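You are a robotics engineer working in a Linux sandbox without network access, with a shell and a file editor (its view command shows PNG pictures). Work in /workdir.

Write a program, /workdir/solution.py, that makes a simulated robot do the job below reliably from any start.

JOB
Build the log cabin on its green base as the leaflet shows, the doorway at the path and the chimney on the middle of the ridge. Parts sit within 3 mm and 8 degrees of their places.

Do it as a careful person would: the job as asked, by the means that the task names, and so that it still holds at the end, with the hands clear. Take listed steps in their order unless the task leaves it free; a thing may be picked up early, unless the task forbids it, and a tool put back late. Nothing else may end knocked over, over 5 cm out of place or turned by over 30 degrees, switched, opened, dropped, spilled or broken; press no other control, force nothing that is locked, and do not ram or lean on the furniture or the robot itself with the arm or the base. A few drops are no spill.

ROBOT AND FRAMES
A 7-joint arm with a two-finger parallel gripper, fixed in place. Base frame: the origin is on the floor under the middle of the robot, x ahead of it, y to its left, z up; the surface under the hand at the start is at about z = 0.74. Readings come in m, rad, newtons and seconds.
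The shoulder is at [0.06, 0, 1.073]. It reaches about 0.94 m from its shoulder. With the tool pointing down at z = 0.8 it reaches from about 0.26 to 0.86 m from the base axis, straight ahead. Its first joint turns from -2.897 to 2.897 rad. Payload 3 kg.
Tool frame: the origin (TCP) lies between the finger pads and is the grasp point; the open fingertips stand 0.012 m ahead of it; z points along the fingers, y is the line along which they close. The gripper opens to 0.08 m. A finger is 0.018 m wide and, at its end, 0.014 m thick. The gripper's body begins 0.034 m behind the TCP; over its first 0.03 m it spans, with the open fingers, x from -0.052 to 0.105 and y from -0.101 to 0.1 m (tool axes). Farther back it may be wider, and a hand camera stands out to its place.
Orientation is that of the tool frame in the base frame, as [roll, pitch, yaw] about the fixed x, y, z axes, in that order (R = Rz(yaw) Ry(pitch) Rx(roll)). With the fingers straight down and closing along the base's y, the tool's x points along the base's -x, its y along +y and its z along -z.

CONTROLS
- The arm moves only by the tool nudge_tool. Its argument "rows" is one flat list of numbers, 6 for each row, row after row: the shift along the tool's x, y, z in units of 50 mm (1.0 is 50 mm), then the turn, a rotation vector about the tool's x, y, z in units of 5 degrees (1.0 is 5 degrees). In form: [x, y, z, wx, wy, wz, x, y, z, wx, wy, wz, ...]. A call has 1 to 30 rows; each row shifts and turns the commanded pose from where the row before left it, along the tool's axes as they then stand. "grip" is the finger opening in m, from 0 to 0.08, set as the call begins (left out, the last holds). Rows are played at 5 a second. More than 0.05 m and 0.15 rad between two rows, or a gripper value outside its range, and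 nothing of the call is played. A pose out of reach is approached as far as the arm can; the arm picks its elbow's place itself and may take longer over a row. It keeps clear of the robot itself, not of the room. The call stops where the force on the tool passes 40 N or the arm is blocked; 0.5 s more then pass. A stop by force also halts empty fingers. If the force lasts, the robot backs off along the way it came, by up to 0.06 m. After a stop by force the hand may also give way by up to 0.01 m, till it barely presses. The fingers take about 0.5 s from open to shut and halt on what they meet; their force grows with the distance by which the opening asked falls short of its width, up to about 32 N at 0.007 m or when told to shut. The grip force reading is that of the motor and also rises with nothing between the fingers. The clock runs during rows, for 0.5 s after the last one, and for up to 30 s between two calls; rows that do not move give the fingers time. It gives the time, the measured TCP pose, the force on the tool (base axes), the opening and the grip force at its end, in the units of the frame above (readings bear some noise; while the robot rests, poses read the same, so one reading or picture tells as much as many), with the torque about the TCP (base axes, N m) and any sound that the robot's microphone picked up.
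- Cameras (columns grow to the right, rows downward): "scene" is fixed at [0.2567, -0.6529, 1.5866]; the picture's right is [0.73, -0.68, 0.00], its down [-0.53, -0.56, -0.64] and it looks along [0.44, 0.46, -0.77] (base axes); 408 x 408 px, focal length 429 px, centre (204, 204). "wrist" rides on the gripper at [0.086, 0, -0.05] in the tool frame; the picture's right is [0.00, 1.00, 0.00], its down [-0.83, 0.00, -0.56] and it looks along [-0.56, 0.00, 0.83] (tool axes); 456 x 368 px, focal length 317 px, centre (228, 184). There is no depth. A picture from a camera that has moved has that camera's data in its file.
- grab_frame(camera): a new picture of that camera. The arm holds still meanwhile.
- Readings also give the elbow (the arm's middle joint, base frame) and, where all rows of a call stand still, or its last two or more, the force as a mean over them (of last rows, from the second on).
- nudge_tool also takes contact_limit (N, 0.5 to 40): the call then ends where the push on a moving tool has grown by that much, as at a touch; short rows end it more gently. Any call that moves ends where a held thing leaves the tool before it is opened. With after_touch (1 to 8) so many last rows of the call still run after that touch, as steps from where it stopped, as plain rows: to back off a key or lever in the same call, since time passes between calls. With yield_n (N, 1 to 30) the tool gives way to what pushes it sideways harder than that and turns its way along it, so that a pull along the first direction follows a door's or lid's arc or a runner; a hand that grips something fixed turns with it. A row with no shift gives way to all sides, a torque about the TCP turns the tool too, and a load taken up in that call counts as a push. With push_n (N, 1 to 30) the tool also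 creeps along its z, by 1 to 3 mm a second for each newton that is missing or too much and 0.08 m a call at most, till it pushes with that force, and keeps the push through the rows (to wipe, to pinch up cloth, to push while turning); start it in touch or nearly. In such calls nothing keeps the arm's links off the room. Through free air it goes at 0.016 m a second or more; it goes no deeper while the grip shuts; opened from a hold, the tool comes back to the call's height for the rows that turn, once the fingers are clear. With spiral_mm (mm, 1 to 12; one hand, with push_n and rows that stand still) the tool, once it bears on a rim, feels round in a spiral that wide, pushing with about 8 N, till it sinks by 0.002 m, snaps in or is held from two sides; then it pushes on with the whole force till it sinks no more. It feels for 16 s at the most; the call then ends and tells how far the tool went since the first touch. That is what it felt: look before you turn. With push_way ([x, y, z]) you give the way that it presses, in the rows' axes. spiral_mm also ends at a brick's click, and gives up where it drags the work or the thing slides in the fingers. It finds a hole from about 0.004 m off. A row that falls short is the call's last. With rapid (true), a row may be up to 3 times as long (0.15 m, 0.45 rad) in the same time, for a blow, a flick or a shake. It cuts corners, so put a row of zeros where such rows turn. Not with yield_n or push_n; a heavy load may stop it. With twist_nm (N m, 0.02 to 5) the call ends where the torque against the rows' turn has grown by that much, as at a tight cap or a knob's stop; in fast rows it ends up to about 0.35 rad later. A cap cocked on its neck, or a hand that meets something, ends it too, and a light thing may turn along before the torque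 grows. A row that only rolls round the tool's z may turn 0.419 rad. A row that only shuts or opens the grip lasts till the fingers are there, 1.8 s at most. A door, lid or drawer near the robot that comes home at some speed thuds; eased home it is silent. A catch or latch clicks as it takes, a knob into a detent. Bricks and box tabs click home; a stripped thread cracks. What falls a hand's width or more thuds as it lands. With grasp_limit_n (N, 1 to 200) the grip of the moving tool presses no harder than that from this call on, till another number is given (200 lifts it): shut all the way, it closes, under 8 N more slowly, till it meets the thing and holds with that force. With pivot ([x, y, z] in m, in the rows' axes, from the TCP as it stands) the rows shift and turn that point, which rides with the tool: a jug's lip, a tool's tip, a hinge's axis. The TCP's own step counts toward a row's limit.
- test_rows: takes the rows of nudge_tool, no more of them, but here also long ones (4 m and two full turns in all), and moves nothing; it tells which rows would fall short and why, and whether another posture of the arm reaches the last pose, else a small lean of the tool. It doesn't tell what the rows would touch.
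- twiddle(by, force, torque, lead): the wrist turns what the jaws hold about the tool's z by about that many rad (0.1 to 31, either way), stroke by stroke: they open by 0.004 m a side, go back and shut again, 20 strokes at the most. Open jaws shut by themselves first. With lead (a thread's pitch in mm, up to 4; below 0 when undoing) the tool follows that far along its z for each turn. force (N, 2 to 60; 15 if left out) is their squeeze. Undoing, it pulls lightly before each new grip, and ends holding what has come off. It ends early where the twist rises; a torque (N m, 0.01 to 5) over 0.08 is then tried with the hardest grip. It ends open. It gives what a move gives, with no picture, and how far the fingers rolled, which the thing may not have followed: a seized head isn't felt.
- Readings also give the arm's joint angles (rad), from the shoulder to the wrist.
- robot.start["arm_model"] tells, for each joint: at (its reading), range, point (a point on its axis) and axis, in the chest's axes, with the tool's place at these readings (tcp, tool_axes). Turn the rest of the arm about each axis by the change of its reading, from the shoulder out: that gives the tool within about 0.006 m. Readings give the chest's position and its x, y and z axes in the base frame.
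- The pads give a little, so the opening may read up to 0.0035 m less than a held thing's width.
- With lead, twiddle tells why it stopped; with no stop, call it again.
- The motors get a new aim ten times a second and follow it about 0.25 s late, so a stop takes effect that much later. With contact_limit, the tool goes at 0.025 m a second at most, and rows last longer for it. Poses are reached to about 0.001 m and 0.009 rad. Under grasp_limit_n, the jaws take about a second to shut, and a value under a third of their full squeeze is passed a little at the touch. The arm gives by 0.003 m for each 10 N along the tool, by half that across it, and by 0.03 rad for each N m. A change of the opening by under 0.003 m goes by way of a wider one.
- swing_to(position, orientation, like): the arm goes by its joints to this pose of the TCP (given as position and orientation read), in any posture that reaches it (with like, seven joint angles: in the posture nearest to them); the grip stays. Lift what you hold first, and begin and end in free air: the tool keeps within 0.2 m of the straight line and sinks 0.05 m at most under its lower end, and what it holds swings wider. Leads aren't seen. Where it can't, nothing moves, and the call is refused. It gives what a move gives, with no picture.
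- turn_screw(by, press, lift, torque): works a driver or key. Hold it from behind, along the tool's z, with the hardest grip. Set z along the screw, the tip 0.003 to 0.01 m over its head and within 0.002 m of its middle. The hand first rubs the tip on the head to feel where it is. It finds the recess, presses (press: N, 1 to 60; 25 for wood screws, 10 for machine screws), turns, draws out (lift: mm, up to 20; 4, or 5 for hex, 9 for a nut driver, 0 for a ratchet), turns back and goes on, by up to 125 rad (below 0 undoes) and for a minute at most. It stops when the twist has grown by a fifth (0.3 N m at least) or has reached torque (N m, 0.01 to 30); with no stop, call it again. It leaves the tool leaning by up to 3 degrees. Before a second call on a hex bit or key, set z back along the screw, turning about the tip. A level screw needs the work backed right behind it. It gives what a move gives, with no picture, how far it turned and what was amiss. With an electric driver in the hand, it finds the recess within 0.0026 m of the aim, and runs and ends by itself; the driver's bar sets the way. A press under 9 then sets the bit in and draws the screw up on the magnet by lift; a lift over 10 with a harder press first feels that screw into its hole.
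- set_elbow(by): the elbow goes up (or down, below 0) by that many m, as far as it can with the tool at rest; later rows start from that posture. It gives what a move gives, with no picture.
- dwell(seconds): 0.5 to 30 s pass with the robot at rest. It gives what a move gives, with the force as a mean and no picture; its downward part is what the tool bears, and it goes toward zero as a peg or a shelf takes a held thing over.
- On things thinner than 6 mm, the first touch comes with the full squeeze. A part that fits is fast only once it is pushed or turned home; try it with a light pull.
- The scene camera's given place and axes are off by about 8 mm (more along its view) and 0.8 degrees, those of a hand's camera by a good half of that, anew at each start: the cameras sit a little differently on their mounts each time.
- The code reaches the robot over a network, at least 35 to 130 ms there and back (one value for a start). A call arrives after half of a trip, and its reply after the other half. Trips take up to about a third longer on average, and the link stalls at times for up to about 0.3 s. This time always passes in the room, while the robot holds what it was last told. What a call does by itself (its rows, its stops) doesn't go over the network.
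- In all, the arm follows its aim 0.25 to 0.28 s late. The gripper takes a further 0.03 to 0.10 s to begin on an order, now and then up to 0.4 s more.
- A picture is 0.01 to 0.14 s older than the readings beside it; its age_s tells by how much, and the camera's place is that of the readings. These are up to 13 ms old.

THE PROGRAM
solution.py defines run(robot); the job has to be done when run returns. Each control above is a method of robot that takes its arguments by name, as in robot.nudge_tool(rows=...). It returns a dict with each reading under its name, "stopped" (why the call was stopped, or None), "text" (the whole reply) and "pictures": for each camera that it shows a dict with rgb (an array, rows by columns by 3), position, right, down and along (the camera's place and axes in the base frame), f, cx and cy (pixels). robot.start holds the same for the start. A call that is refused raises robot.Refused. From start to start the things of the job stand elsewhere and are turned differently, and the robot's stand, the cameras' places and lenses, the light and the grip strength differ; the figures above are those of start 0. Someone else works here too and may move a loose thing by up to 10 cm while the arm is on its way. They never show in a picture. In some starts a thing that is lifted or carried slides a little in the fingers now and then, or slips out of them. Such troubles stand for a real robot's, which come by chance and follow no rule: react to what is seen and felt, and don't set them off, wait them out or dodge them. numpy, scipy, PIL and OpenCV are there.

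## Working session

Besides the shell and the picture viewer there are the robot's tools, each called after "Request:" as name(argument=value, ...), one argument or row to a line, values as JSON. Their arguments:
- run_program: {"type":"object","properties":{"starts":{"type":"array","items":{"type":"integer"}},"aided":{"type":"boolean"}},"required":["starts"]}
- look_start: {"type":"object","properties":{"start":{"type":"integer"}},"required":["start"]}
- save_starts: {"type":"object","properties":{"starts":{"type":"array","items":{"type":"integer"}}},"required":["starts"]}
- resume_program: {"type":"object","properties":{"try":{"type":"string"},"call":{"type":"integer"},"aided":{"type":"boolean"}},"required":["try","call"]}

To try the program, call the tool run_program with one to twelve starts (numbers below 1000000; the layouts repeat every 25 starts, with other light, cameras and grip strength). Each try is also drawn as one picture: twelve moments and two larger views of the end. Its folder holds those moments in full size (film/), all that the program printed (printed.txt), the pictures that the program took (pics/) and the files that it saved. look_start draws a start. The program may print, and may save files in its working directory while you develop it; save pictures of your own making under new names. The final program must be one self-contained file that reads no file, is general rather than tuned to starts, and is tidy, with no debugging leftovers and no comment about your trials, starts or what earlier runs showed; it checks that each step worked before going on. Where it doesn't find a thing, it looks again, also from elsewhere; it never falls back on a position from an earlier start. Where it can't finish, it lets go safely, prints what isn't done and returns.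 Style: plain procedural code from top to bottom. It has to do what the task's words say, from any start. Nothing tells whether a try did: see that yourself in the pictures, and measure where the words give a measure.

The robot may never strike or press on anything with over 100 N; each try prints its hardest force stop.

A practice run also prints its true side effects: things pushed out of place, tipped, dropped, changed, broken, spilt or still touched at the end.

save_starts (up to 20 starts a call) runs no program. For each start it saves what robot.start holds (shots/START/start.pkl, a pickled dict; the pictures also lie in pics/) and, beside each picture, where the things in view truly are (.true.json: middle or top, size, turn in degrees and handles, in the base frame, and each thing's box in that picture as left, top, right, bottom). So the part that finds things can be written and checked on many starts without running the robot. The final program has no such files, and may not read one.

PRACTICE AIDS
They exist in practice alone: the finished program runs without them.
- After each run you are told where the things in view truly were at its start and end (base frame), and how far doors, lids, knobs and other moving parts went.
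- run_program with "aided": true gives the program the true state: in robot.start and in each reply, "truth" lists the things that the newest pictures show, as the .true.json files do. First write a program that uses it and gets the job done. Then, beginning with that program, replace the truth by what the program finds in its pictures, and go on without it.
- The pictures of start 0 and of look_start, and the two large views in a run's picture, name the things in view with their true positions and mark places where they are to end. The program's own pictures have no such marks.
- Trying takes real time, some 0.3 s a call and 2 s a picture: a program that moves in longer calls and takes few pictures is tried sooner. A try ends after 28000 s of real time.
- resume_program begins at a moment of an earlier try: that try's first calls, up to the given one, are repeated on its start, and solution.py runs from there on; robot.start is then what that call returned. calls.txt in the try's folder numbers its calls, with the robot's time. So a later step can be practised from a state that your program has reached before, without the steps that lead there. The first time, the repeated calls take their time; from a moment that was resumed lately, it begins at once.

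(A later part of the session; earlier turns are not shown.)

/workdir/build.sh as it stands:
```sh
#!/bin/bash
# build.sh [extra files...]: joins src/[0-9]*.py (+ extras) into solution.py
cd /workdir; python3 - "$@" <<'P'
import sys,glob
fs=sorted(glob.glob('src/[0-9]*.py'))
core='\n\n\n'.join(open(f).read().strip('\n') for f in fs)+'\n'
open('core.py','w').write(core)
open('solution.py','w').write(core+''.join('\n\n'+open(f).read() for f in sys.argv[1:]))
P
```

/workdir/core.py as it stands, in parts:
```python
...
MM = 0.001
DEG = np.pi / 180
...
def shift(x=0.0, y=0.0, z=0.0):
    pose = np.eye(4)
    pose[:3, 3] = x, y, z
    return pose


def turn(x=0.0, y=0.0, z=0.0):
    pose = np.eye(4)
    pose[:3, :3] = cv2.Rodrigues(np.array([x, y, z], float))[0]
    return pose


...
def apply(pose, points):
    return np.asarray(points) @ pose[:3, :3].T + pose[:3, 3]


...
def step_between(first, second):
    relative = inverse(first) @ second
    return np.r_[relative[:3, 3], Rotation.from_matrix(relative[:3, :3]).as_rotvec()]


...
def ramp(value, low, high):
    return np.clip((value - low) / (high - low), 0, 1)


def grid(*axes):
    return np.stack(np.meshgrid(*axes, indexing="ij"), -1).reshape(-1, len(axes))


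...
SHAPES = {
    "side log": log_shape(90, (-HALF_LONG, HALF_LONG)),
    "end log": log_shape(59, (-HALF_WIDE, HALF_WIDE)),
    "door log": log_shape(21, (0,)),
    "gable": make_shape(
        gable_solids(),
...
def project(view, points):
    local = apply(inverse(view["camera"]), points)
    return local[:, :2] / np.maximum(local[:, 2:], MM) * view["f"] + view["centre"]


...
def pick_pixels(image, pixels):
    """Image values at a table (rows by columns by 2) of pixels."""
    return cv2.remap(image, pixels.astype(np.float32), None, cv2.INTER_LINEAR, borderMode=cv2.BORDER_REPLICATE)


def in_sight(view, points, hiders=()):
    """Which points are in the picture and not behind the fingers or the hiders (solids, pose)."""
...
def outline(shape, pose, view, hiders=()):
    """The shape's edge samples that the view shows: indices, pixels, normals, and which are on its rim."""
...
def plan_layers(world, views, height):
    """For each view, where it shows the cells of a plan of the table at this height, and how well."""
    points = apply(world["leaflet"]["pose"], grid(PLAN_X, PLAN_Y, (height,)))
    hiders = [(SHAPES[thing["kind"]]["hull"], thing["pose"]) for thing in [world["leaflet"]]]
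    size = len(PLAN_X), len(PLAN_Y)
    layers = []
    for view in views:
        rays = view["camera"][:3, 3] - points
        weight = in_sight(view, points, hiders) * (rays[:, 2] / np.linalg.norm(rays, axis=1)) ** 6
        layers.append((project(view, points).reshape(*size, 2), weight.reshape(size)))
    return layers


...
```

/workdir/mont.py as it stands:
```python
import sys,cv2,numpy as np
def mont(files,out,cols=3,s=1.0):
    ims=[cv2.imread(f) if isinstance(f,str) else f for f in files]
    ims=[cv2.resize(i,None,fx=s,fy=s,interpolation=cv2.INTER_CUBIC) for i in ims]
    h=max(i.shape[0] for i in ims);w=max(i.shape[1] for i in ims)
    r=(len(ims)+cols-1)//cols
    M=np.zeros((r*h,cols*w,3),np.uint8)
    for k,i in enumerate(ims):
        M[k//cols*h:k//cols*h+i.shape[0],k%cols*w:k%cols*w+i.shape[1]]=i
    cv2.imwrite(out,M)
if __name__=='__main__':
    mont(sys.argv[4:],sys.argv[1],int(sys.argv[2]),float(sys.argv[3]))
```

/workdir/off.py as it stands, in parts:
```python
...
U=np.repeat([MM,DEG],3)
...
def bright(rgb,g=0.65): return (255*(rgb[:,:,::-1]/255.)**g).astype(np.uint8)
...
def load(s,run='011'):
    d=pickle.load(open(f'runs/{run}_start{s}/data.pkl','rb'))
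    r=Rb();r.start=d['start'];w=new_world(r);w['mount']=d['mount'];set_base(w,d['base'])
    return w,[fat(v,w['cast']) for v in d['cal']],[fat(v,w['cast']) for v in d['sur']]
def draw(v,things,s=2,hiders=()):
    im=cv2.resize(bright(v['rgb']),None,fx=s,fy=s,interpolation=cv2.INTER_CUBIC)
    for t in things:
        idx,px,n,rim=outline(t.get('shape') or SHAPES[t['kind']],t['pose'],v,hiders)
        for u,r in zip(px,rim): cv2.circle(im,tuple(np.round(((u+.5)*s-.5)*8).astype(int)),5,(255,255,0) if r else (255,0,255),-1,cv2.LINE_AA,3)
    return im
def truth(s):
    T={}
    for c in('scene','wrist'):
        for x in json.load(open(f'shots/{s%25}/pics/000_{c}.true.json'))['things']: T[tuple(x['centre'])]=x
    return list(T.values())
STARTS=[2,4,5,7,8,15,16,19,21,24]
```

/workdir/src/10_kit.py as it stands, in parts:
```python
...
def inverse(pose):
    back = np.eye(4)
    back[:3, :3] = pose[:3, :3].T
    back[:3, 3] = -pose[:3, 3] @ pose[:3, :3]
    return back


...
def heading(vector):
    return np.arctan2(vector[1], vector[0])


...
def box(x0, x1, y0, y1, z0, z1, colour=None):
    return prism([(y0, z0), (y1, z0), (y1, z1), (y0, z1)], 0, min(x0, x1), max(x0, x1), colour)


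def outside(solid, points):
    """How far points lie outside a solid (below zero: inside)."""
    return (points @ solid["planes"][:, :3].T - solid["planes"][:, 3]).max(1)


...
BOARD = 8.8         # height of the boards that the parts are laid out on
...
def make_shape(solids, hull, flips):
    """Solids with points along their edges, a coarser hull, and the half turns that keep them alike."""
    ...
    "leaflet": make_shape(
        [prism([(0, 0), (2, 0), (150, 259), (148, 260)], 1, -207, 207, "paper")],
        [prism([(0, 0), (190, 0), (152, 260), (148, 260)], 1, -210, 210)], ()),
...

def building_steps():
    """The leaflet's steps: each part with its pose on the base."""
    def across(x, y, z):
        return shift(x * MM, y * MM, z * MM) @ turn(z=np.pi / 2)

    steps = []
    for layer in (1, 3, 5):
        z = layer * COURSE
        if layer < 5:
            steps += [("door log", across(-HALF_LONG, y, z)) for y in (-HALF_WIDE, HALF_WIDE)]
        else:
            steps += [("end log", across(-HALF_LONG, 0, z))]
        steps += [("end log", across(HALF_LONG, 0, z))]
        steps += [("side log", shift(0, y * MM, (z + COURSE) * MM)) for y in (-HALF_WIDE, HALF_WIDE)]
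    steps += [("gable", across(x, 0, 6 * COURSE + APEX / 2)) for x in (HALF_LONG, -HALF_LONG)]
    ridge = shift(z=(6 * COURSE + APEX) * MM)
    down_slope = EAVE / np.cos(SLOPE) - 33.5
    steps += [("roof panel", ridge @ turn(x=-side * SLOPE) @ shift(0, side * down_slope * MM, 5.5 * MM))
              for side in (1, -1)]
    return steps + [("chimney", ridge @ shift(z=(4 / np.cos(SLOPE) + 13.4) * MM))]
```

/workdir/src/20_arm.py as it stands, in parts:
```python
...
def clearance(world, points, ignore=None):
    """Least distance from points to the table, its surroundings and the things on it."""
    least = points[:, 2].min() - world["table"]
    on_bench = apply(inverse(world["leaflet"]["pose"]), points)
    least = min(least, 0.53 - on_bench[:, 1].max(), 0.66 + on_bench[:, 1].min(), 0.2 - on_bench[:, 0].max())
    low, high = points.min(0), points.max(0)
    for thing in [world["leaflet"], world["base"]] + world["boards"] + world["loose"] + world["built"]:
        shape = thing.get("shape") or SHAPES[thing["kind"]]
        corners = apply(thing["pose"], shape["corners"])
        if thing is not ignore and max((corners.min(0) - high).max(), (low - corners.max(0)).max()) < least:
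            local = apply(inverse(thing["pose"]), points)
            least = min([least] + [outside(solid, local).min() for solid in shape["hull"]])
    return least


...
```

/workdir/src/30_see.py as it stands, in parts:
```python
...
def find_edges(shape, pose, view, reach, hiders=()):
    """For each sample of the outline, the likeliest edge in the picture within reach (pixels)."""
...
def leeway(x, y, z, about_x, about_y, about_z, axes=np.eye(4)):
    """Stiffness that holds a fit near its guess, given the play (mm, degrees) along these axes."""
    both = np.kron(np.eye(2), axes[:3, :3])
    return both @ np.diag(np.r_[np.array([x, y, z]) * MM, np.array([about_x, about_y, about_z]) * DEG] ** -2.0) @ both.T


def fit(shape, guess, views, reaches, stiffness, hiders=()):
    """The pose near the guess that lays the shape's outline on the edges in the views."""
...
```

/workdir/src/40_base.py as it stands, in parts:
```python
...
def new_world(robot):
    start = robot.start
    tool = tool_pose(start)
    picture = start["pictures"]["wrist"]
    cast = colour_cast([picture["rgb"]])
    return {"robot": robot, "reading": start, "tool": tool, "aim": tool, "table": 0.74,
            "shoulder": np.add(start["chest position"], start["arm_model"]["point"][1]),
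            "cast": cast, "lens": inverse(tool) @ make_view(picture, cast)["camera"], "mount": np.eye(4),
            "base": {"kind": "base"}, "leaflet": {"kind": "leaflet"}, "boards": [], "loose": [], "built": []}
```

```bash
cd /workdir && python3 -c "
from off import *
w,C,S=load(2)
mont([bright(v['rgb']) for v in S]+[bright(C[0]['rgb'])],'tmp/a.png',3,1)
"
```

```text
(no output)
```

View /workdir/tmp/a.png

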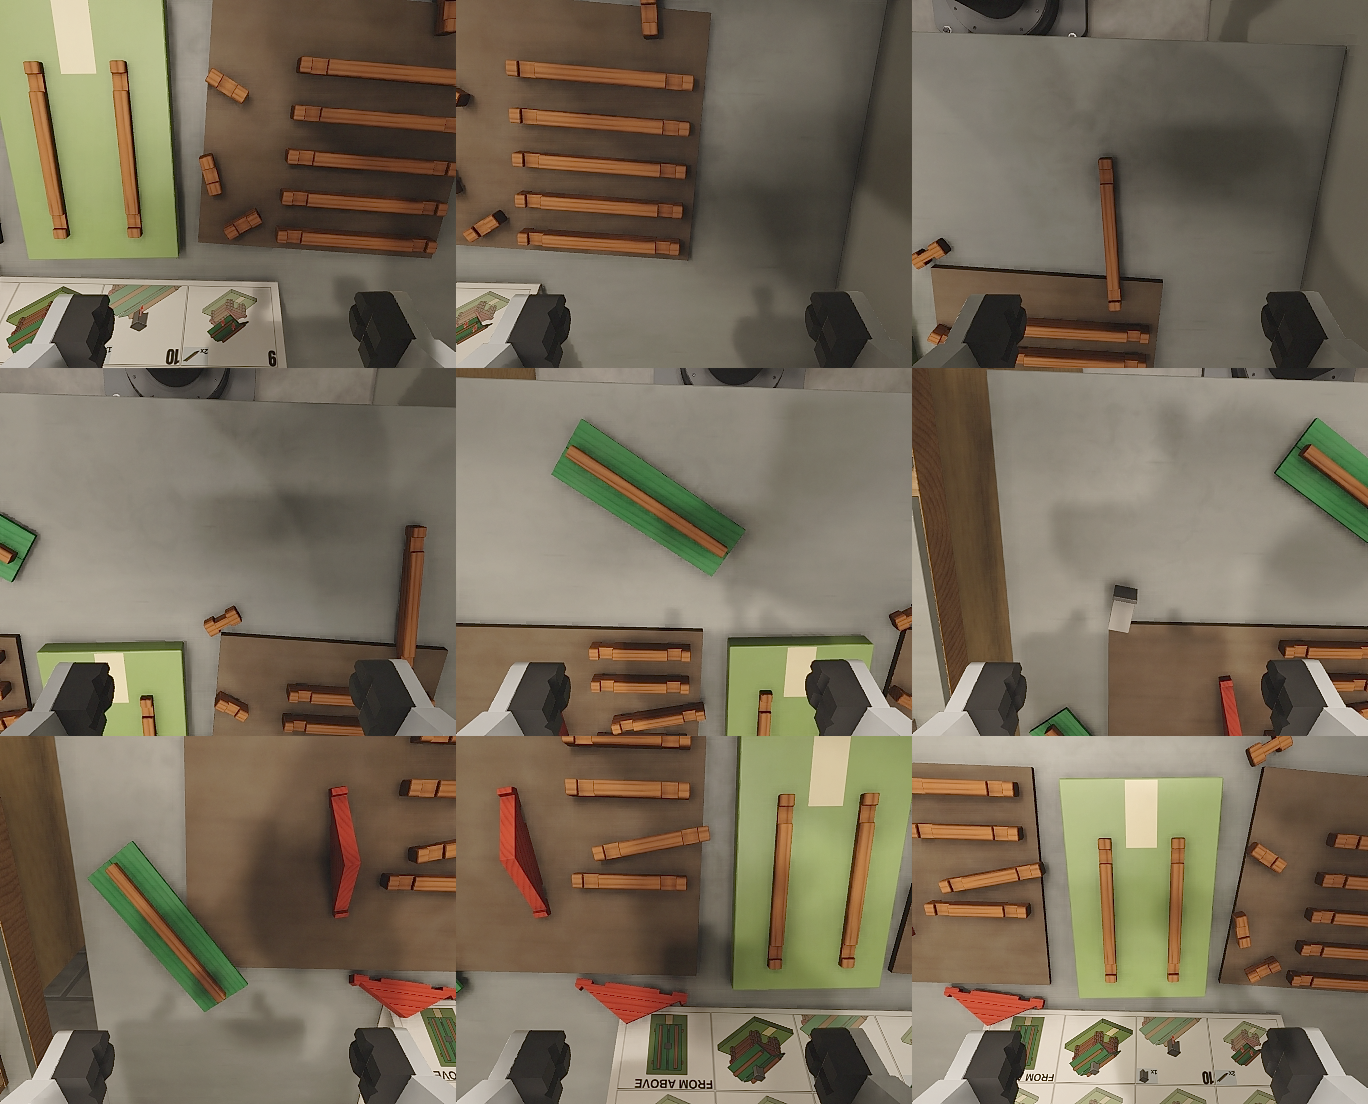

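```bash
cd /workdir && cat > tmp/t1.py <<'E'
import sys; sys.path.insert(0,'/workdir')
from off import *
def fit_leaflet(world, views):
    shape, guess = SHAPES["leaflet"], world["leaflet"]["pose"]
    for span in (1, 0.15):
        steps = grid(np.linspace(-50,70,41)*MM*span, np.linspace(-45,45,25)*MM*span, np.linspace(-12,12,25)*DEG*span)
        scores = np.zeros(len(steps))
        cos, sin = np.cos(steps[:,2:]), np.sin(steps[:,2:])
        for view in views:
            index, _, normals, rim = outline(shape, guess, view, [(SHAPES["base"]["hull"], world["base"]["pose"])])
            if not rim.any(): continue
            x,y,z = shape["samples"][index[rim],0][::2].T; normals=normals[rim][::2]
            points = np.stack([steps[:,:1]+cos*x-sin*y, steps[:,1:2]+sin*x+cos*y, z+0*cos],-1)
            pixels = project(view, apply(guess, points.reshape(-1,3))).reshape(len(steps),-1,2)
            light = np.log(view["smooth"].min(2)+10)
            inner = np.minimum(*[pick_pixels(light, pixels-k*normals) for k in (2,4)])
            outer = np.maximum(*[pick_pixels(light, pixels+k*normals) for k in (2,6)])
            scores += ramp(inner-outer, 0.02, 0.2).sum(1)
        x,y,yaw = steps[np.argmax(scores)]
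        guess = guess @ shift(x,y) @ turn(z=yaw)
    return guess, scores.max()
ims=[]
for s in STARTS:
    w,C,S=load(s)
    t=time.time();P,sc=fit_leaflet(w,C); P2,sc2=fit_leaflet(w,C+S)
    print(s,step_between(w['leaflet']['pose'],P)/U,sc,step_between(w['leaflet']['pose'],P2)/U,sc2,time.time()-t)
    if s in (2,5,15,19):
        ims+=[draw(v,[dict(kind='leaflet',pose=P2)],1) for v in (C[0],C[1],S[0],S[7])]
mont(ims,'tmp/a.png',4,1)
E
python3 tmp/t1.py
```

```text
2 [16.37  6.18  0.    0.    0.   -2.15] 79.6264705657959 [16.19 -2.63  0.    0.    0.   -1.85] 149.86960411071777 2.8975749015808105
4 [ 24.25 -11.25   0.     0.    -0.    -0.45] 79.69558906555176 [22.15  1.31  0.   -0.    0.    0.3 ] 161.04083633422852 2.754652976989746
5 [22.71 13.68  0.   -0.    0.   -0.85] 101.34332275390625 [22.76 19.25  0.   -0.    0.   -0.85] 154.20692110061646 2.3678696155548096
7 [22.31  0.74  0.    0.    0.   -2.15] 91.94564056396484 [ 21.59 -20.71   0.     0.     0.    -2.  ] 168.03495931625366 2.9206056594848633
8 [ 23.06 -17.53   0.     0.     0.    -3.4 ] 107.66560363769531 [23.95 -0.14  0.    0.    0.   -3.55] 178.15754318237305 2.928191661834717
15 [60.04 11.88  0.    0.    0.   -1.95] 66.06238651275635 [57.05 -4.76  0.    0.    0.   -2.9 ] 104.96051025390625 2.301586866378784
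16 [ 2.05 -3.68 -0.    0.    0.    3.4 ] 96.81581783294678 [-0.14  9.31  0.    0.    0.    3.7 ] 193.9109983444214 3.0062167644500732
19 [32.73  1.25 -0.    0.   -0.   -1.25] 88.91863822937012 [30.28 -5.8   0.    0.   -0.   -0.85] 143.03222465515137 2.7816364765167236
21 [ 5.05  3.7   0.   -0.   -0.   -3.  ] 90.98611760139465 [ 4.57  6.91  0.   -0.   -0.   -3.15] 160.07874155044556 2.24898362159729
24 [ 11.46 -23.68   0.     0.    -0.    -2.3 ] 83.91412448883057 [ 11.32 -38.86   0.     0.    -0.    -2.3 ] 178.82136058807373 2.380195379257202
```

View /workdir/tmp/a.png

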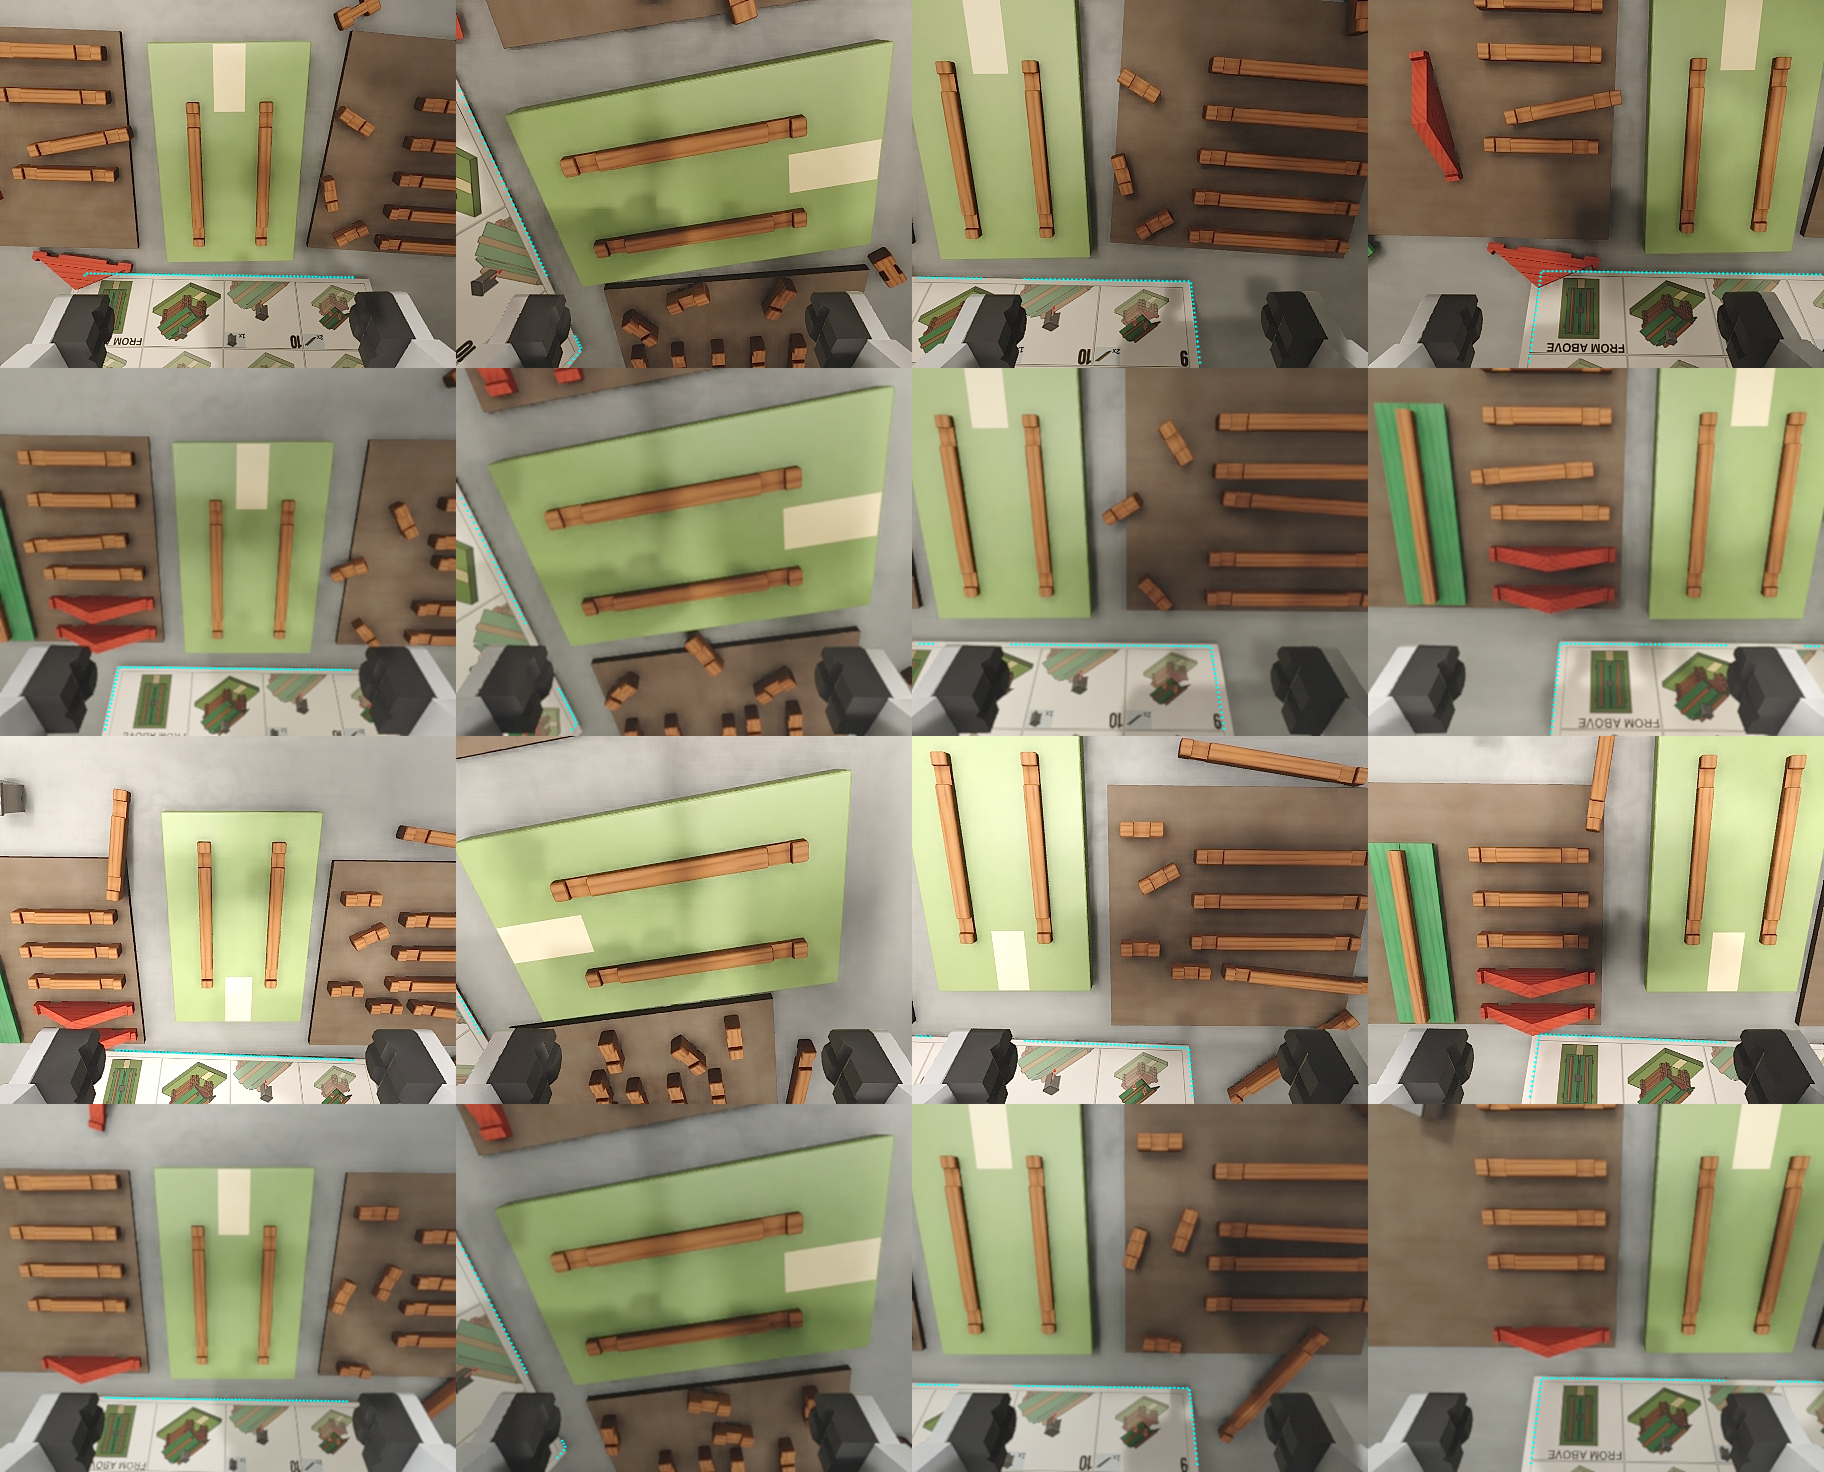

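```bash
cd /workdir && sed -i 's/1, -207, 207, "paper"/1, -210, 210, "paper"/' src/10_kit.py && cat >> src/40_base.py <<'E'


def fit_leaflet(world, views):
    """Finds the leaflet's pose as the one whose rim has bright paper inside it."""
    shape, pose = SHAPES["leaflet"], world["leaflet"]["pose"]
    for span in (1, 0.15):
        steps = span * grid(np.linspace(-50, 80, 44) * MM, np.linspace(-60, 60, 33) * MM,
                            np.linspace(-10, 10, 21) * DEG)
        cos, sin = np.cos(steps[:, 2:]), np.sin(steps[:, 2:])
        scores = np.zeros(len(steps))
        for view in views:
            index, _, normals, rim = outline(shape, pose, view, [(SHAPES["base"]["hull"], world["base"]["pose"])])
            if rim.any():
                (x, y, z), normals = shape["samples"][index[rim][::2], 0].T, normals[rim][::2]
                points = np.stack([steps[:, :1] + cos * x - sin * y, steps[:, 1:2] + sin * x + cos * y, 0 * cos + z], -1)
                pixels = project(view, apply(pose, points.reshape(-1, 3))).reshape(len(steps), -1, 2)
                light = np.log(view["smooth"].min(2) + 10)
                inner = np.minimum(*[pick_pixels(light, pixels - k * normals) for k in (2, 4)])
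                outer = np.maximum(*[pick_pixels(light, pixels + k * normals) for k in (2, 6)])
                scores += ramp(inner - outer, 0.02, 0.2).sum(1)
        x, y, yaw = steps[np.argmax(scores)]
        pose = pose @ shift(x, y) @ turn(z=yaw)
    world["leaflet"]["pose"] = pose
E
cat > src/50_find.py <<'E'
# ---------------------------------------------------------------- finding the loose parts

CELL = 2 * MM
PLAN_X = np.arange(-0.56, 0.19, CELL)
PLAN_Y = np.arange(-0.62, 0.56, CELL)
PLAN_SIZE = len(PLAN_X), len(PLAN_Y)


def ground(world, points):
    """Height of the table, board or lawn under each point."""
    heights = np.full(len(points), world["table"])
    for thing in world["boards"] + [world["base"]]:
        local = apply(inverse(thing["pose"]), points) * (1, 1, 0) - (0, 0, MM)
        heights[outside(thing["shape"]["hull"][0], local) < 0] = thing["pose"][2, 3]
    return heights


def hulls(things):
    return [(thing["shape"]["hull"], thing["pose"]) for thing in things]


def make_plan(world, views, height):
    """A plan of the table at a height over the ground: its points, and where and how well each view shows them."""
    points = apply(world["leaflet"]["pose"], grid(PLAN_X, PLAN_Y, (0,)))
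    points[:, 2] = ground(world, points) + height
    hiders = hulls([world["leaflet"], world["base"]] + world["built"])
    layers = []
    for view in views:
        rays = view["camera"][:3, 3] - points
        weight = in_sight(view, points - rays * height / rays[:, 2:], hiders) * (rays[:, 2] / np.linalg.norm(rays, axis=1)) ** 6
        layers.append((view, project(view, points).reshape(*PLAN_SIZE, 2), weight.reshape(PLAN_SIZE)))
    return {"points": points.reshape(*PLAN_SIZE, 3), "layers": layers}


def plan_map(plan, colour):
    total = sum(pick_pixels(view["maps"][colour], pixels) * weight for view, pixels, weight in plan["layers"])
    return (total / (sum(layer[2] for layer in plan["layers"]) + 1e-4)).astype(np.float32)


def find_boards(world, views):
    plan = make_plan(world, views, BOARD * MM)
    brown = cv2.morphologyEx((plan_map(plan, "board") > 0.6).astype(np.uint8), cv2.MORPH_OPEN, np.ones((5, 5)))
    brown[:, abs(PLAN_Y) > 0.54] = 0
    count, labels = cv2.connectedComponents(cv2.dilate(brown, np.ones((21, 21))))
    for label in range(1, count):
        points = plan["points"][(labels == label) & (brown > 0)]
        (x, y), (length, width), angle = cv2.minAreaRect((points[:, :2] / MM).astype(np.float32))
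        if min(length, width) > 150:
            slab = [box(-length / 2 - 2, length / 2 + 2, -width / 2 - 2, width / 2 + 2, -BOARD, 0, "board")]
            pose = shift(x * MM, y * MM, world["table"] + BOARD * MM) @ turn(z=angle * DEG)
            world["boards"].append({"kind": "board", "shape": make_shape(slab, slab, ()), "pose": pose})
E
python3 - <<'E'
import re
p='/workdir/src/40_base.py';s=open(p).read()
s=s.replace('"base": {"kind": "base"}, "leaflet": {"kind": "leaflet"}','"base": make_thing("base", None), "leaflet": make_thing("leaflet", None)')
open(p,'w').write(s)
p='/workdir/src/10_kit.py';s=open(p).read()
s=s.replace('def building_steps():','def make_thing(kind, pose):\n    return {"kind": kind, "shape": SHAPES[kind], "pose": pose}\n\n\ndef building_steps():')
open(p,'w').write(s)
p='/workdir/src/20_arm.py';s=open(p).read()
s=s.replace('shape = thing.get("shape") or SHAPES[thing["kind"]]','shape = thing["shape"]')
open(p,'w').write(s)
E
./build.sh; cat > tmp/t2.py <<'E'
import sys; sys.path.insert(0,'/workdir')
from off import *
ims=[];W={}
for s in STARTS:
    w,C,S=load(s)
    fit_leaflet(w,C+S);t=time.time();find_boards(w,S)
    print(s,[(np.ptp(b['shape']['corners'],axis=0)[:2]/MM,step_between(w['leaflet']['pose'],b['pose'])[[0,1,5]]/U[[0,1,5]]) for b in w['boards']],round(time.time()-t,1))
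    W[s]=(w['leaflet'],w['boards'])
    if s in (2,5,15,19):
        ims+=[draw(v,w['boards'],1) for v in (S[1],S[3],S[6])]
pickle.dump(W,open('tmp/W.pkl','wb'))
mont(ims,'tmp/a.png',3,.8)
E
python3 tmp/t2.py
```

```text
2 [(array([284.35, 276.46]), array([-185.14,  260.43,   86.99])), (array([276., 342.]), array([-184., -289.,    0.]))] 0.6
4 [(array([342., 274.]), array([-183., -291.,   90.])), (array([282., 274.]), array([-183.,  259.,   90.]))] 0.5
5 [(array([274., 342.]), array([-187., -309.,    0.])), (array([272., 282.]), array([-188.,  241.,    0.]))] 0.7
7 [(array([274.34, 343.59]), array([-177.33, -271.52,   -0.88])), (array([282.98, 273.42]), array([-164.18,  282.41,   88.23]))] 0.6
8 [(array([275.35, 282.7 ]), array([-195.15,  258.08,    1.68])), (array([343.03, 274.07]), array([-180.44, -291.55,   91.41]))] 0.7
15 [(array([284.13, 273.57]), array([-174.25,  246.21,   92.34])), (array([273.45, 344.42]), array([-151.27, -303.54,    2.43]))] 0.5
16 [(array([274., 342.]), array([-185., -289.,    0.])), (array([274., 282.]), array([-183.,  261.,   -0.]))] 0.6
19 [(array([275.11, 282.83]), array([-190.33,  270.21,    0.53])), (array([274.04, 341.15]), array([-184.83, -280.55,    0.49]))] 0.7
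21 [(array([284.11, 275.83]), array([-186.93,  241.47,   91.67])), (array([275.49, 342.33]), array([-171.09, -309.1 ,    1.79]))] 0.7
24 [(array([275.46, 284.85]), array([-180.09,  293.72,    1.33])), (array([276.11, 343.69]), array([-163.37, -260.98,    2.12]))] 0.7
```

View /workdir/tmp/a.png

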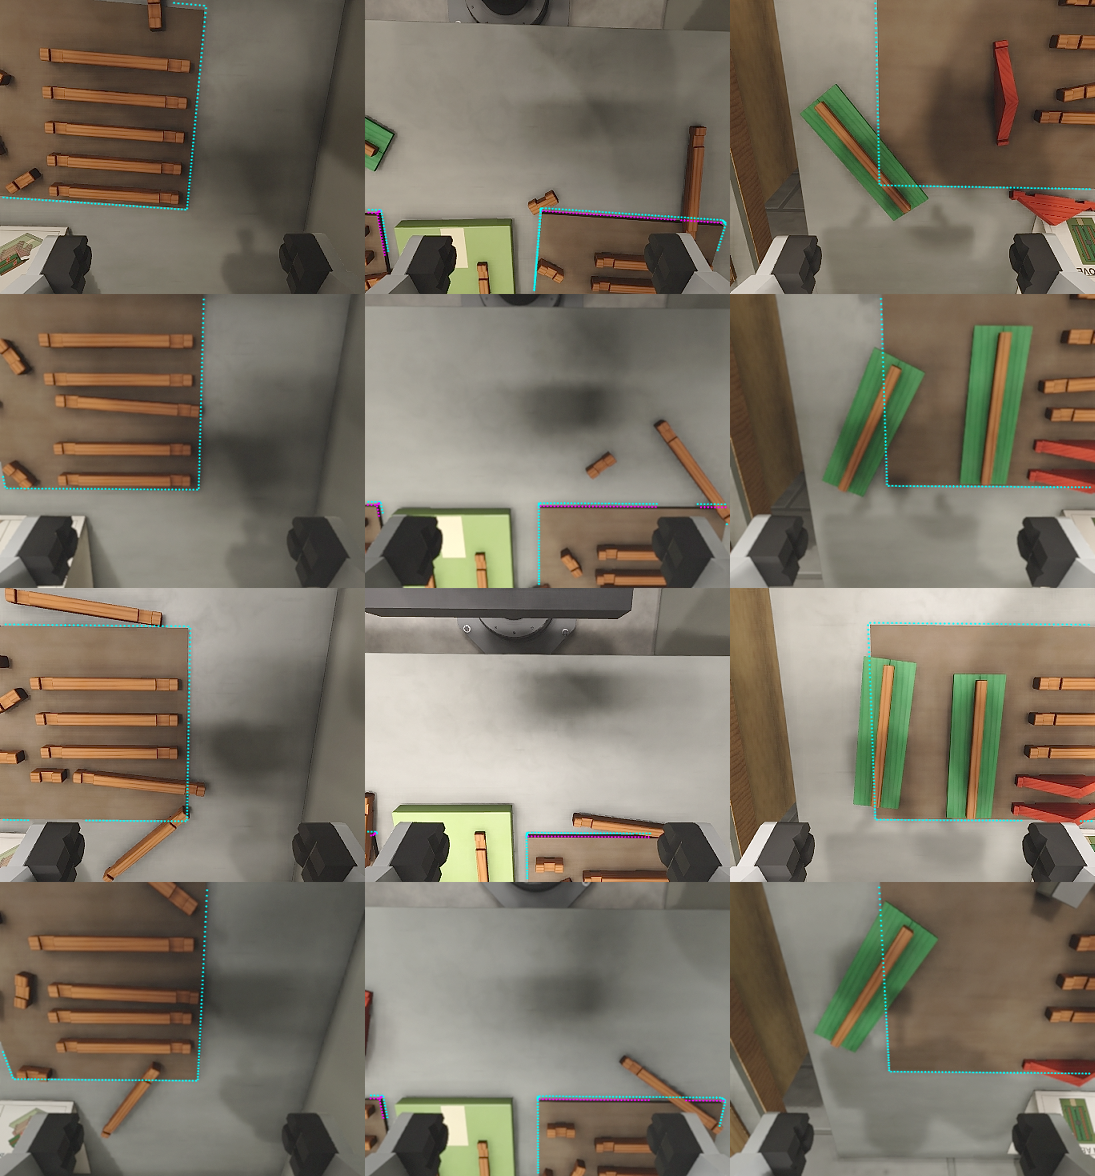

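```bash
cd /workdir && cat >> src/30_see.py <<'E'


def agreement(shape, pose, views, hiders=()):
    """How well (0 to 1) the shape's rim lies on edges of its colour, each of its sides counting alike."""
    marks, weights = np.zeros(6), np.full(6, 1e-6)
    for view in views:
        edges = find_edges(shape, pose, view, 2, hiders)
        if edges:
            sides = edges["normals"] @ (inverse(pose) @ view["camera"])[:3, :2].T
            shares = np.maximum(np.c_[sides, -sides], 0) ** 4 * edges["rim"][:, None]
            marks += ramp(edges["trust"], 0.1, 0.6) * np.exp(-(edges["offsets"] / 1.3) ** 2) @ shares
            weights += shares.sum(0)
    counts = np.sqrt(weights)
    return (marks / weights) @ counts / max(counts.sum(), 8)
E
cat >> src/50_find.py <<'E'


def resting(world, shape, place, turning):
    """The pose of a shape that is turned like this and rests on the ground at the place."""
    return shift(*place[:2], ground(world, place[None])[0] - apply(turning, shape["corners"])[:, 2].min()) @ turning


def footprint(shape, turning):
    """A pattern that answers to the shape, seen from above, with a free margin round it."""
    half = int(shape["radius"] / CELL) + 6
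    inside = np.zeros((2 * half + 1, 2 * half + 1), np.uint8)
    corners = cv2.convexHull(np.round(8 * (apply(turning, shape["corners"])[:, 1::-1] / CELL + half)).astype(np.int32))
    cv2.fillConvexPoly(inside, corners, 1, shift=3)
    near, far = (cv2.dilate(inside, cv2.getStructuringElement(cv2.MORPH_ELLIPSE, (k, k))) for k in (3, 11))
    return (inside / inside.sum() - 0.6 * (far - near) / (far - near).sum()).astype(np.float32)


def candidates(world, plan, image, shape):
    """Places and yaws where the plan's image looks like the shape, the best first."""
    yaws = np.arange(0, np.pi, 5 * MM / shape["radius"])
    answers = np.array([cv2.filter2D(image, -1, footprint(shape, turn(z=yaw)), borderType=cv2.BORDER_CONSTANT)
                        for yaw in yaws])
    best = answers.max(0)
    rows, columns = np.nonzero((best == cv2.dilate(best, np.ones((7, 7)))) & (best > 0.25))
    for k in np.argsort(-best[rows, columns]):
        yaw = yaws[np.argmax(answers[:, rows[k], columns[k]])]
        yield plan["points"][rows[k], columns[k]], yaw + heading(world["leaflet"]["pose"][:3, 0])


def unexplained(view, things):
    """A mask of the pixels that show none of the things."""
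    mask = np.ones(view["rgb"].shape[:2], np.uint8)
    for solids, pose in hulls(things):
        for solid in solids:
            pixels = np.clip(project(view, apply(pose, solid["corners"])), -3000, 3000)
            cv2.fillConvexPoly(mask, cv2.convexHull(np.round(pixels).astype(np.int32)), 0)
    return cv2.erode(mask, np.ones((5, 5)))


def best_fit(world, kind, guesses, views, reaches, ignore=None):
    """The part of this kind that fits the views best, starting from each of the guesses."""
    shape, place = SHAPES[kind], guesses[0][:3, 3]
    views = [view for view in views if in_sight(view, apply(guesses[0], shape["corners"])).mean() > 0.2]
    hiders = hulls([thing for thing in [world["base"]] + world["loose"] + world["built"] if thing is not ignore
                    and np.linalg.norm(thing["pose"][:3, 3] - place) < shape["radius"] + thing["shape"]["radius"] + 0.05])
    poses = [fit(shape, guess, views, reaches, leeway(20, 20, 2.5, 2, 2, 15, inverse(guess)), hiders) for guess in guesses]
    scores = [agreement(shape, pose, views, hiders) for pose in poses]
    return dict(make_thing(kind, poses[np.argmax(scores)]), score=max(scores), scores=np.array(scores))


def find_coloured(world, views, plan, kind):
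    """Adds the missing parts of this kind that the views show."""
    shape = SHAPES[kind]
    image = plan_map(plan, [view["maps"][shape["colours"][0]] * unexplained(view, world["loose"]) for view in views])
    misses = 0
    for place, yaw in candidates(world, plan, image, shape):
        if missing(world, kind) == 0 or misses > 5:
            break
        if all(outside(solid, apply(inverse(pose), place[None])) > 7 * MM for solids, pose in hulls(world["loose"]) for solid in solids):
            guesses = [resting(world, shape, place, turn(z=yaw) @ lie) for lie in LIES[kind]]
            part = best_fit(world, kind, guesses, views, (14, 8, 4, 2))
            if part["score"] > 0.5:
                world["loose"].append(part)
            else:
                misses += 1
                print("   miss", kind, part["pose"][:3, 3], part["scores"])
E
python3 - <<'E'
p='/workdir/src/50_find.py';s=open(p).read()
s=s.replace('''def plan_map(plan, colour):
    total = sum(pick_pixels(view["maps"][colour], pixels) * weight for view, pixels, weight in plan["layers"])
    return (total / (sum(layer[2] for layer in plan["layers"]) + 1e-4)).astype(np.float32)
''','''def plan_map(plan, images):
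    """The images, one for each of the plan's views, merged into one seen from above."""
    total = sum(pick_pixels(image, pixels) * weight for image, (pixels, weight) in zip(images, plan["layers"]))
    return (total / (sum(weight for _, weight in plan["layers"]) + 1e-4)).astype(np.float32)


def missing(world, kind):
    """How many parts of this kind are neither built in nor found."""
    return sum(step == kind for step, _ in STEPS) - sum(thing["kind"] == kind for thing in world["loose"] + world["built"])
''')
s=s.replace('layers.append((view, project','layers.append((project')
s=s.replace('''    brown = cv2.morphologyEx((plan_map(plan, "board") > 0.6).astype(np.uint8), cv2.MORPH_OPEN, np.ones((5, 5)))
''','''    brown = plan_map(plan, [view["maps"]["board"] for view in views]) > 0.6
    brown = cv2.morphologyEx(brown.astype(np.uint8), cv2.MORPH_OPEN, np.ones((5, 5)))
''')
open(p,'w').write(s)
p='/workdir/src/10_kit.py';s=open(p).read()
s=s.replace('''def make_thing(''','''# The ways in which a part may lie, the upright one first.
ON_SIDE, HALF_TURN = turn(x=np.pi / 2), turn(z=np.pi)
LIES = {
    "side log": [np.eye(4), ON_SIDE],
    "end log": [np.eye(4), ON_SIDE],
    "door log": [np.eye(4), ON_SIDE],
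    "gable": [turn(x=angle * DEG) for angle in (0, 45, -45, 90, -90)],
    "roof panel": [turn(x=angle * DEG) for angle in (0, 156, -156)],
    "chimney": [np.eye(4), turn(x=np.pi), turn(x=88 * DEG), turn(y=88 * DEG)],
}


def make_thing(''').replace('}\n\n\n# The ways','}\n\n# The ways')
s+='\n\nSTEPS = building_steps()\n'
open(p,'w').write(s)
E
./build.sh; cat > tmp/t3.py <<'E'
import sys; sys.path.insert(0,'/workdir')
from off import *
W=pickle.load(open('tmp/W.pkl','rb'))
NM={'side wall log':'side log','end wall log':'end log','door log':'door log','cabin gable':'gable'}
L={}
for s in STARTS:
    w,C,S=load(s);w['leaflet'],w['boards']=W[s]
    t=time.time();plan=make_plan(w,S,10*MM)
    for k in ('roof panel','gable','side log','end log','door log'): find_coloured(w,S,plan,k)
    print(s,len(w['loose']),round(time.time()-t,1))
    T=truth(s);L[s]=w['loose']
    for p in w['loose']:
        c=[x for x in T if np.linalg.norm(np.array(x['centre'])-p['pose'][:3,3])<.015]
        e=(p['pose'][:3,3]-c[0]['centre'])/MM if c else np.zeros(3)
        tl=np.arccos(abs(p['pose'][2,2]))/DEG
        if s==2 or abs(e).max()>2 or p['score']<.7 or (c and abs(tl-c[0]['tilt'])>6): print('  ',p['kind'],p['scores'],e,round(tl),c and c[0]['tilt'])
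pickle.dump(L,open('tmp/L.pkl','wb'))
E
python3 tmp/t3.py
```

```text
2 18 7.2
   roof panel [0.82 0.53 0.55] [0. 0. 0.] 1 []
   roof panel [0.87 0.45 0.62] [0. 0. 0.] 5 []
   gable [0.9  0.48 0.5  0.32 0.35] [0. 0. 0.] 0 []
   gable [0.58 0.89 0.55 0.7  0.18] [ 0.64 -0.78  1.24] 51 52
   side log [0.71 0.32] [ 1.45 -1.19 -2.35] 2 0
   side log [0.52 0.33] [ 0.53 -1.42  9.46] 1 0
   side log [0.64 0.44] [ 2.01 -0.52 -0.33] 8 0
   side log [0.52 0.37] [ 2.46 -0.91 -0.16] 9 0
   side log [0.64 0.38] [-0.27 -0.43  0.33] 2 0
   side log [0.55 0.33] [-0.26 -1.24  1.09] 5 3
   end log [0.64 0.4 ] [ 0.7  -0.84 -0.75] 6 0
   end log [0.63 0.42] [ 0.41 -0.37  0.75] 0 0
   end log [0.64 0.43] [-0.31 -0.53  0.69] 3 0
   end log [0.62 0.43] [-2.06 -0.1   3.12] 1 0
   door log [0.8  0.47] [ 0.91 -0.49 -0.95] 2 0
   door log [0.75 0.48] [ 0.27 -0.56  0.03] 1 0
   door log [0.56 0.67] [ 0.09 -0.14  1.4 ] 89 90
   door log [0.61 0.45] [ 0.78 -0.77  0.21] 1 0
4 18 6.1
   door log [0.71 0.48] [-0.63 -0.89  0.77] 6 17
5 18 6.1
   side log [0.62 0.36] [ 1.56 -0.55 -2.99] 2 0
   side log [0.65 0.41] [ 0.26 -0.19  0.79] 2 0
   side log [0.67 0.42] [ 0.37 -0.37  0.36] 0 0
   side log [0.65 0.3 ] [ 0.83 -0.22  0.77] 4 3
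   door log [0.69 0.37] [ 0.87 -0.34 -0.19] 0 0
   door log [0.75 0.31] [0.44 0.22 0.47] 1 18
   door log [0.65 0.47] [ 0.82 -0.79  0.05] 2 0
   miss side log [0.69 0.22 0.76] [0.48 0.37]
   miss end log [0.69 0.19 0.76] [0.33 0.26]
   miss end log [0.69 0.25 0.75] [0.36 0.3 ]
   miss door log [0.69 0.29 0.76] [0.31 0.25]
7 18 4.8
   side log [0.74 0.3 ] [ 0.08  0.72 -2.42] 5 0
   side log [0.65 0.44] [-0.54  0.16 -0.61] 1 0
   side log [0.62 0.31] [-0.37  0.3  -2.05] 2 0
   side log [0.51 0.41] [0. 0. 0.] 2 []
   side log [0.59 0.41] [ 0.31 -0.22 -1.16] 4 5
   side log [0.55 0.34] [-1.17  0.32 -0.38] 6 10
   end log [0.68 0.44] [ 0.38  0.62 -0.88] 0 0
   door log [0.61 0.42] [-0.32  0.79 -1.48] 1 0
   door log [0.64 0.41] [-0.28  0.31 -1.83] 0 0
   door log [0.65 0.44] [-0.55  0.58 -1.43] 1 0
   door log [0.62 0.39] [-0.09  0.88 -0.84] 1 0
8 18 4.4
   side log [0.63 0.33] [-0.31 -0.62 -0.6 ] 3 0
   side log [0.66 0.45] [-0.17 -0.74 -1.  ] 1 0
   side log [0.68 0.42] [-0.45 -0.61 -0.13] 0 0
   side log [0.56 0.35] [-0.18 -0.35  0.31] 3 3
   end log [0.64 0.37] [ 0.23 -0.82  0.68] 8 9
   door log [0.61 0.43] [-1.05 -0.75  2.26] 2 0
   door log [0.7  0.52] [ 0.13 -0.39  0.14] 1 0
   door log [0.66 0.46] [ 0.51 -0.19 -0.52] 1 0
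   door log [0.51 0.39] [ 1.31 -1.13 -1.52] 3 18
15 18 5.2
   door log [0.69 0.47] [-0.2  -0.61  1.44] 0 0
16 18 5.9
19 18 6.3
   side log [0.65 0.46] [-1.09  0.42  0.41] 1 0
   side log [0.66 0.35] [-0.16  0.91 -0.87] 1 0
   side log [0.63 0.35] [ 0.39  0.93 -2.37] 2 0
   side log [0.65 0.44] [ 0.48  0.81 -2.34] 1 0
   side log [0.7 0.5] [-0.51  0.66  0.22] 4 4
   side log [0.66 0.35] [-0.53  0.63  0.67] 6 7
   end log [0.74 0.54] [-0.56 -1.26  2.49] 1 0
   end log [0.7 0.5] [-0.3  -0.28  1.24] 0 0
   end log [0.67 0.47] [-0.93  0.09  1.07] 0 0
   door log [0.68 0.37] [-0.95  0.36 -0.34] 1 0
21 18 6.2
   door log [0.69 0.45] [-0.61  1.45  1.8 ] 1 18
24 18 6.2
   side log [0.59 0.38] [ 0.65  1.41 -0.19] 8 14
   door log [0.69 0.37] [ 0.76  1.22 -0.06] 1 0
   door log [0.69 0.4 ] [ 1.3   0.24 -0.45] 0 0
```

```bash
cd /workdir && cat > tmp/t4.py <<'E'
import sys; sys.path.insert(0,'/workdir')
from off import *
W=pickle.load(open('tmp/W.pkl','rb'));L=pickle.load(open('tmp/L.pkl','rb'))
ims=[]
for s in (2,7):
    w,C,S=load(s);v=S[1]
    ims.append(draw(v,L[s],3)[120:720,30:750])
    ims.append(cv2.resize(np.dstack([v['maps']['board'],v['maps']['wood'],v['maps']['red']])*255,None,fx=3,fy=3).astype(np.uint8)[120:720,30:750])
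mont(ims,'tmp/a.png',2,1)
E
python3 tmp/t4.py
```

```text
(no output)
```

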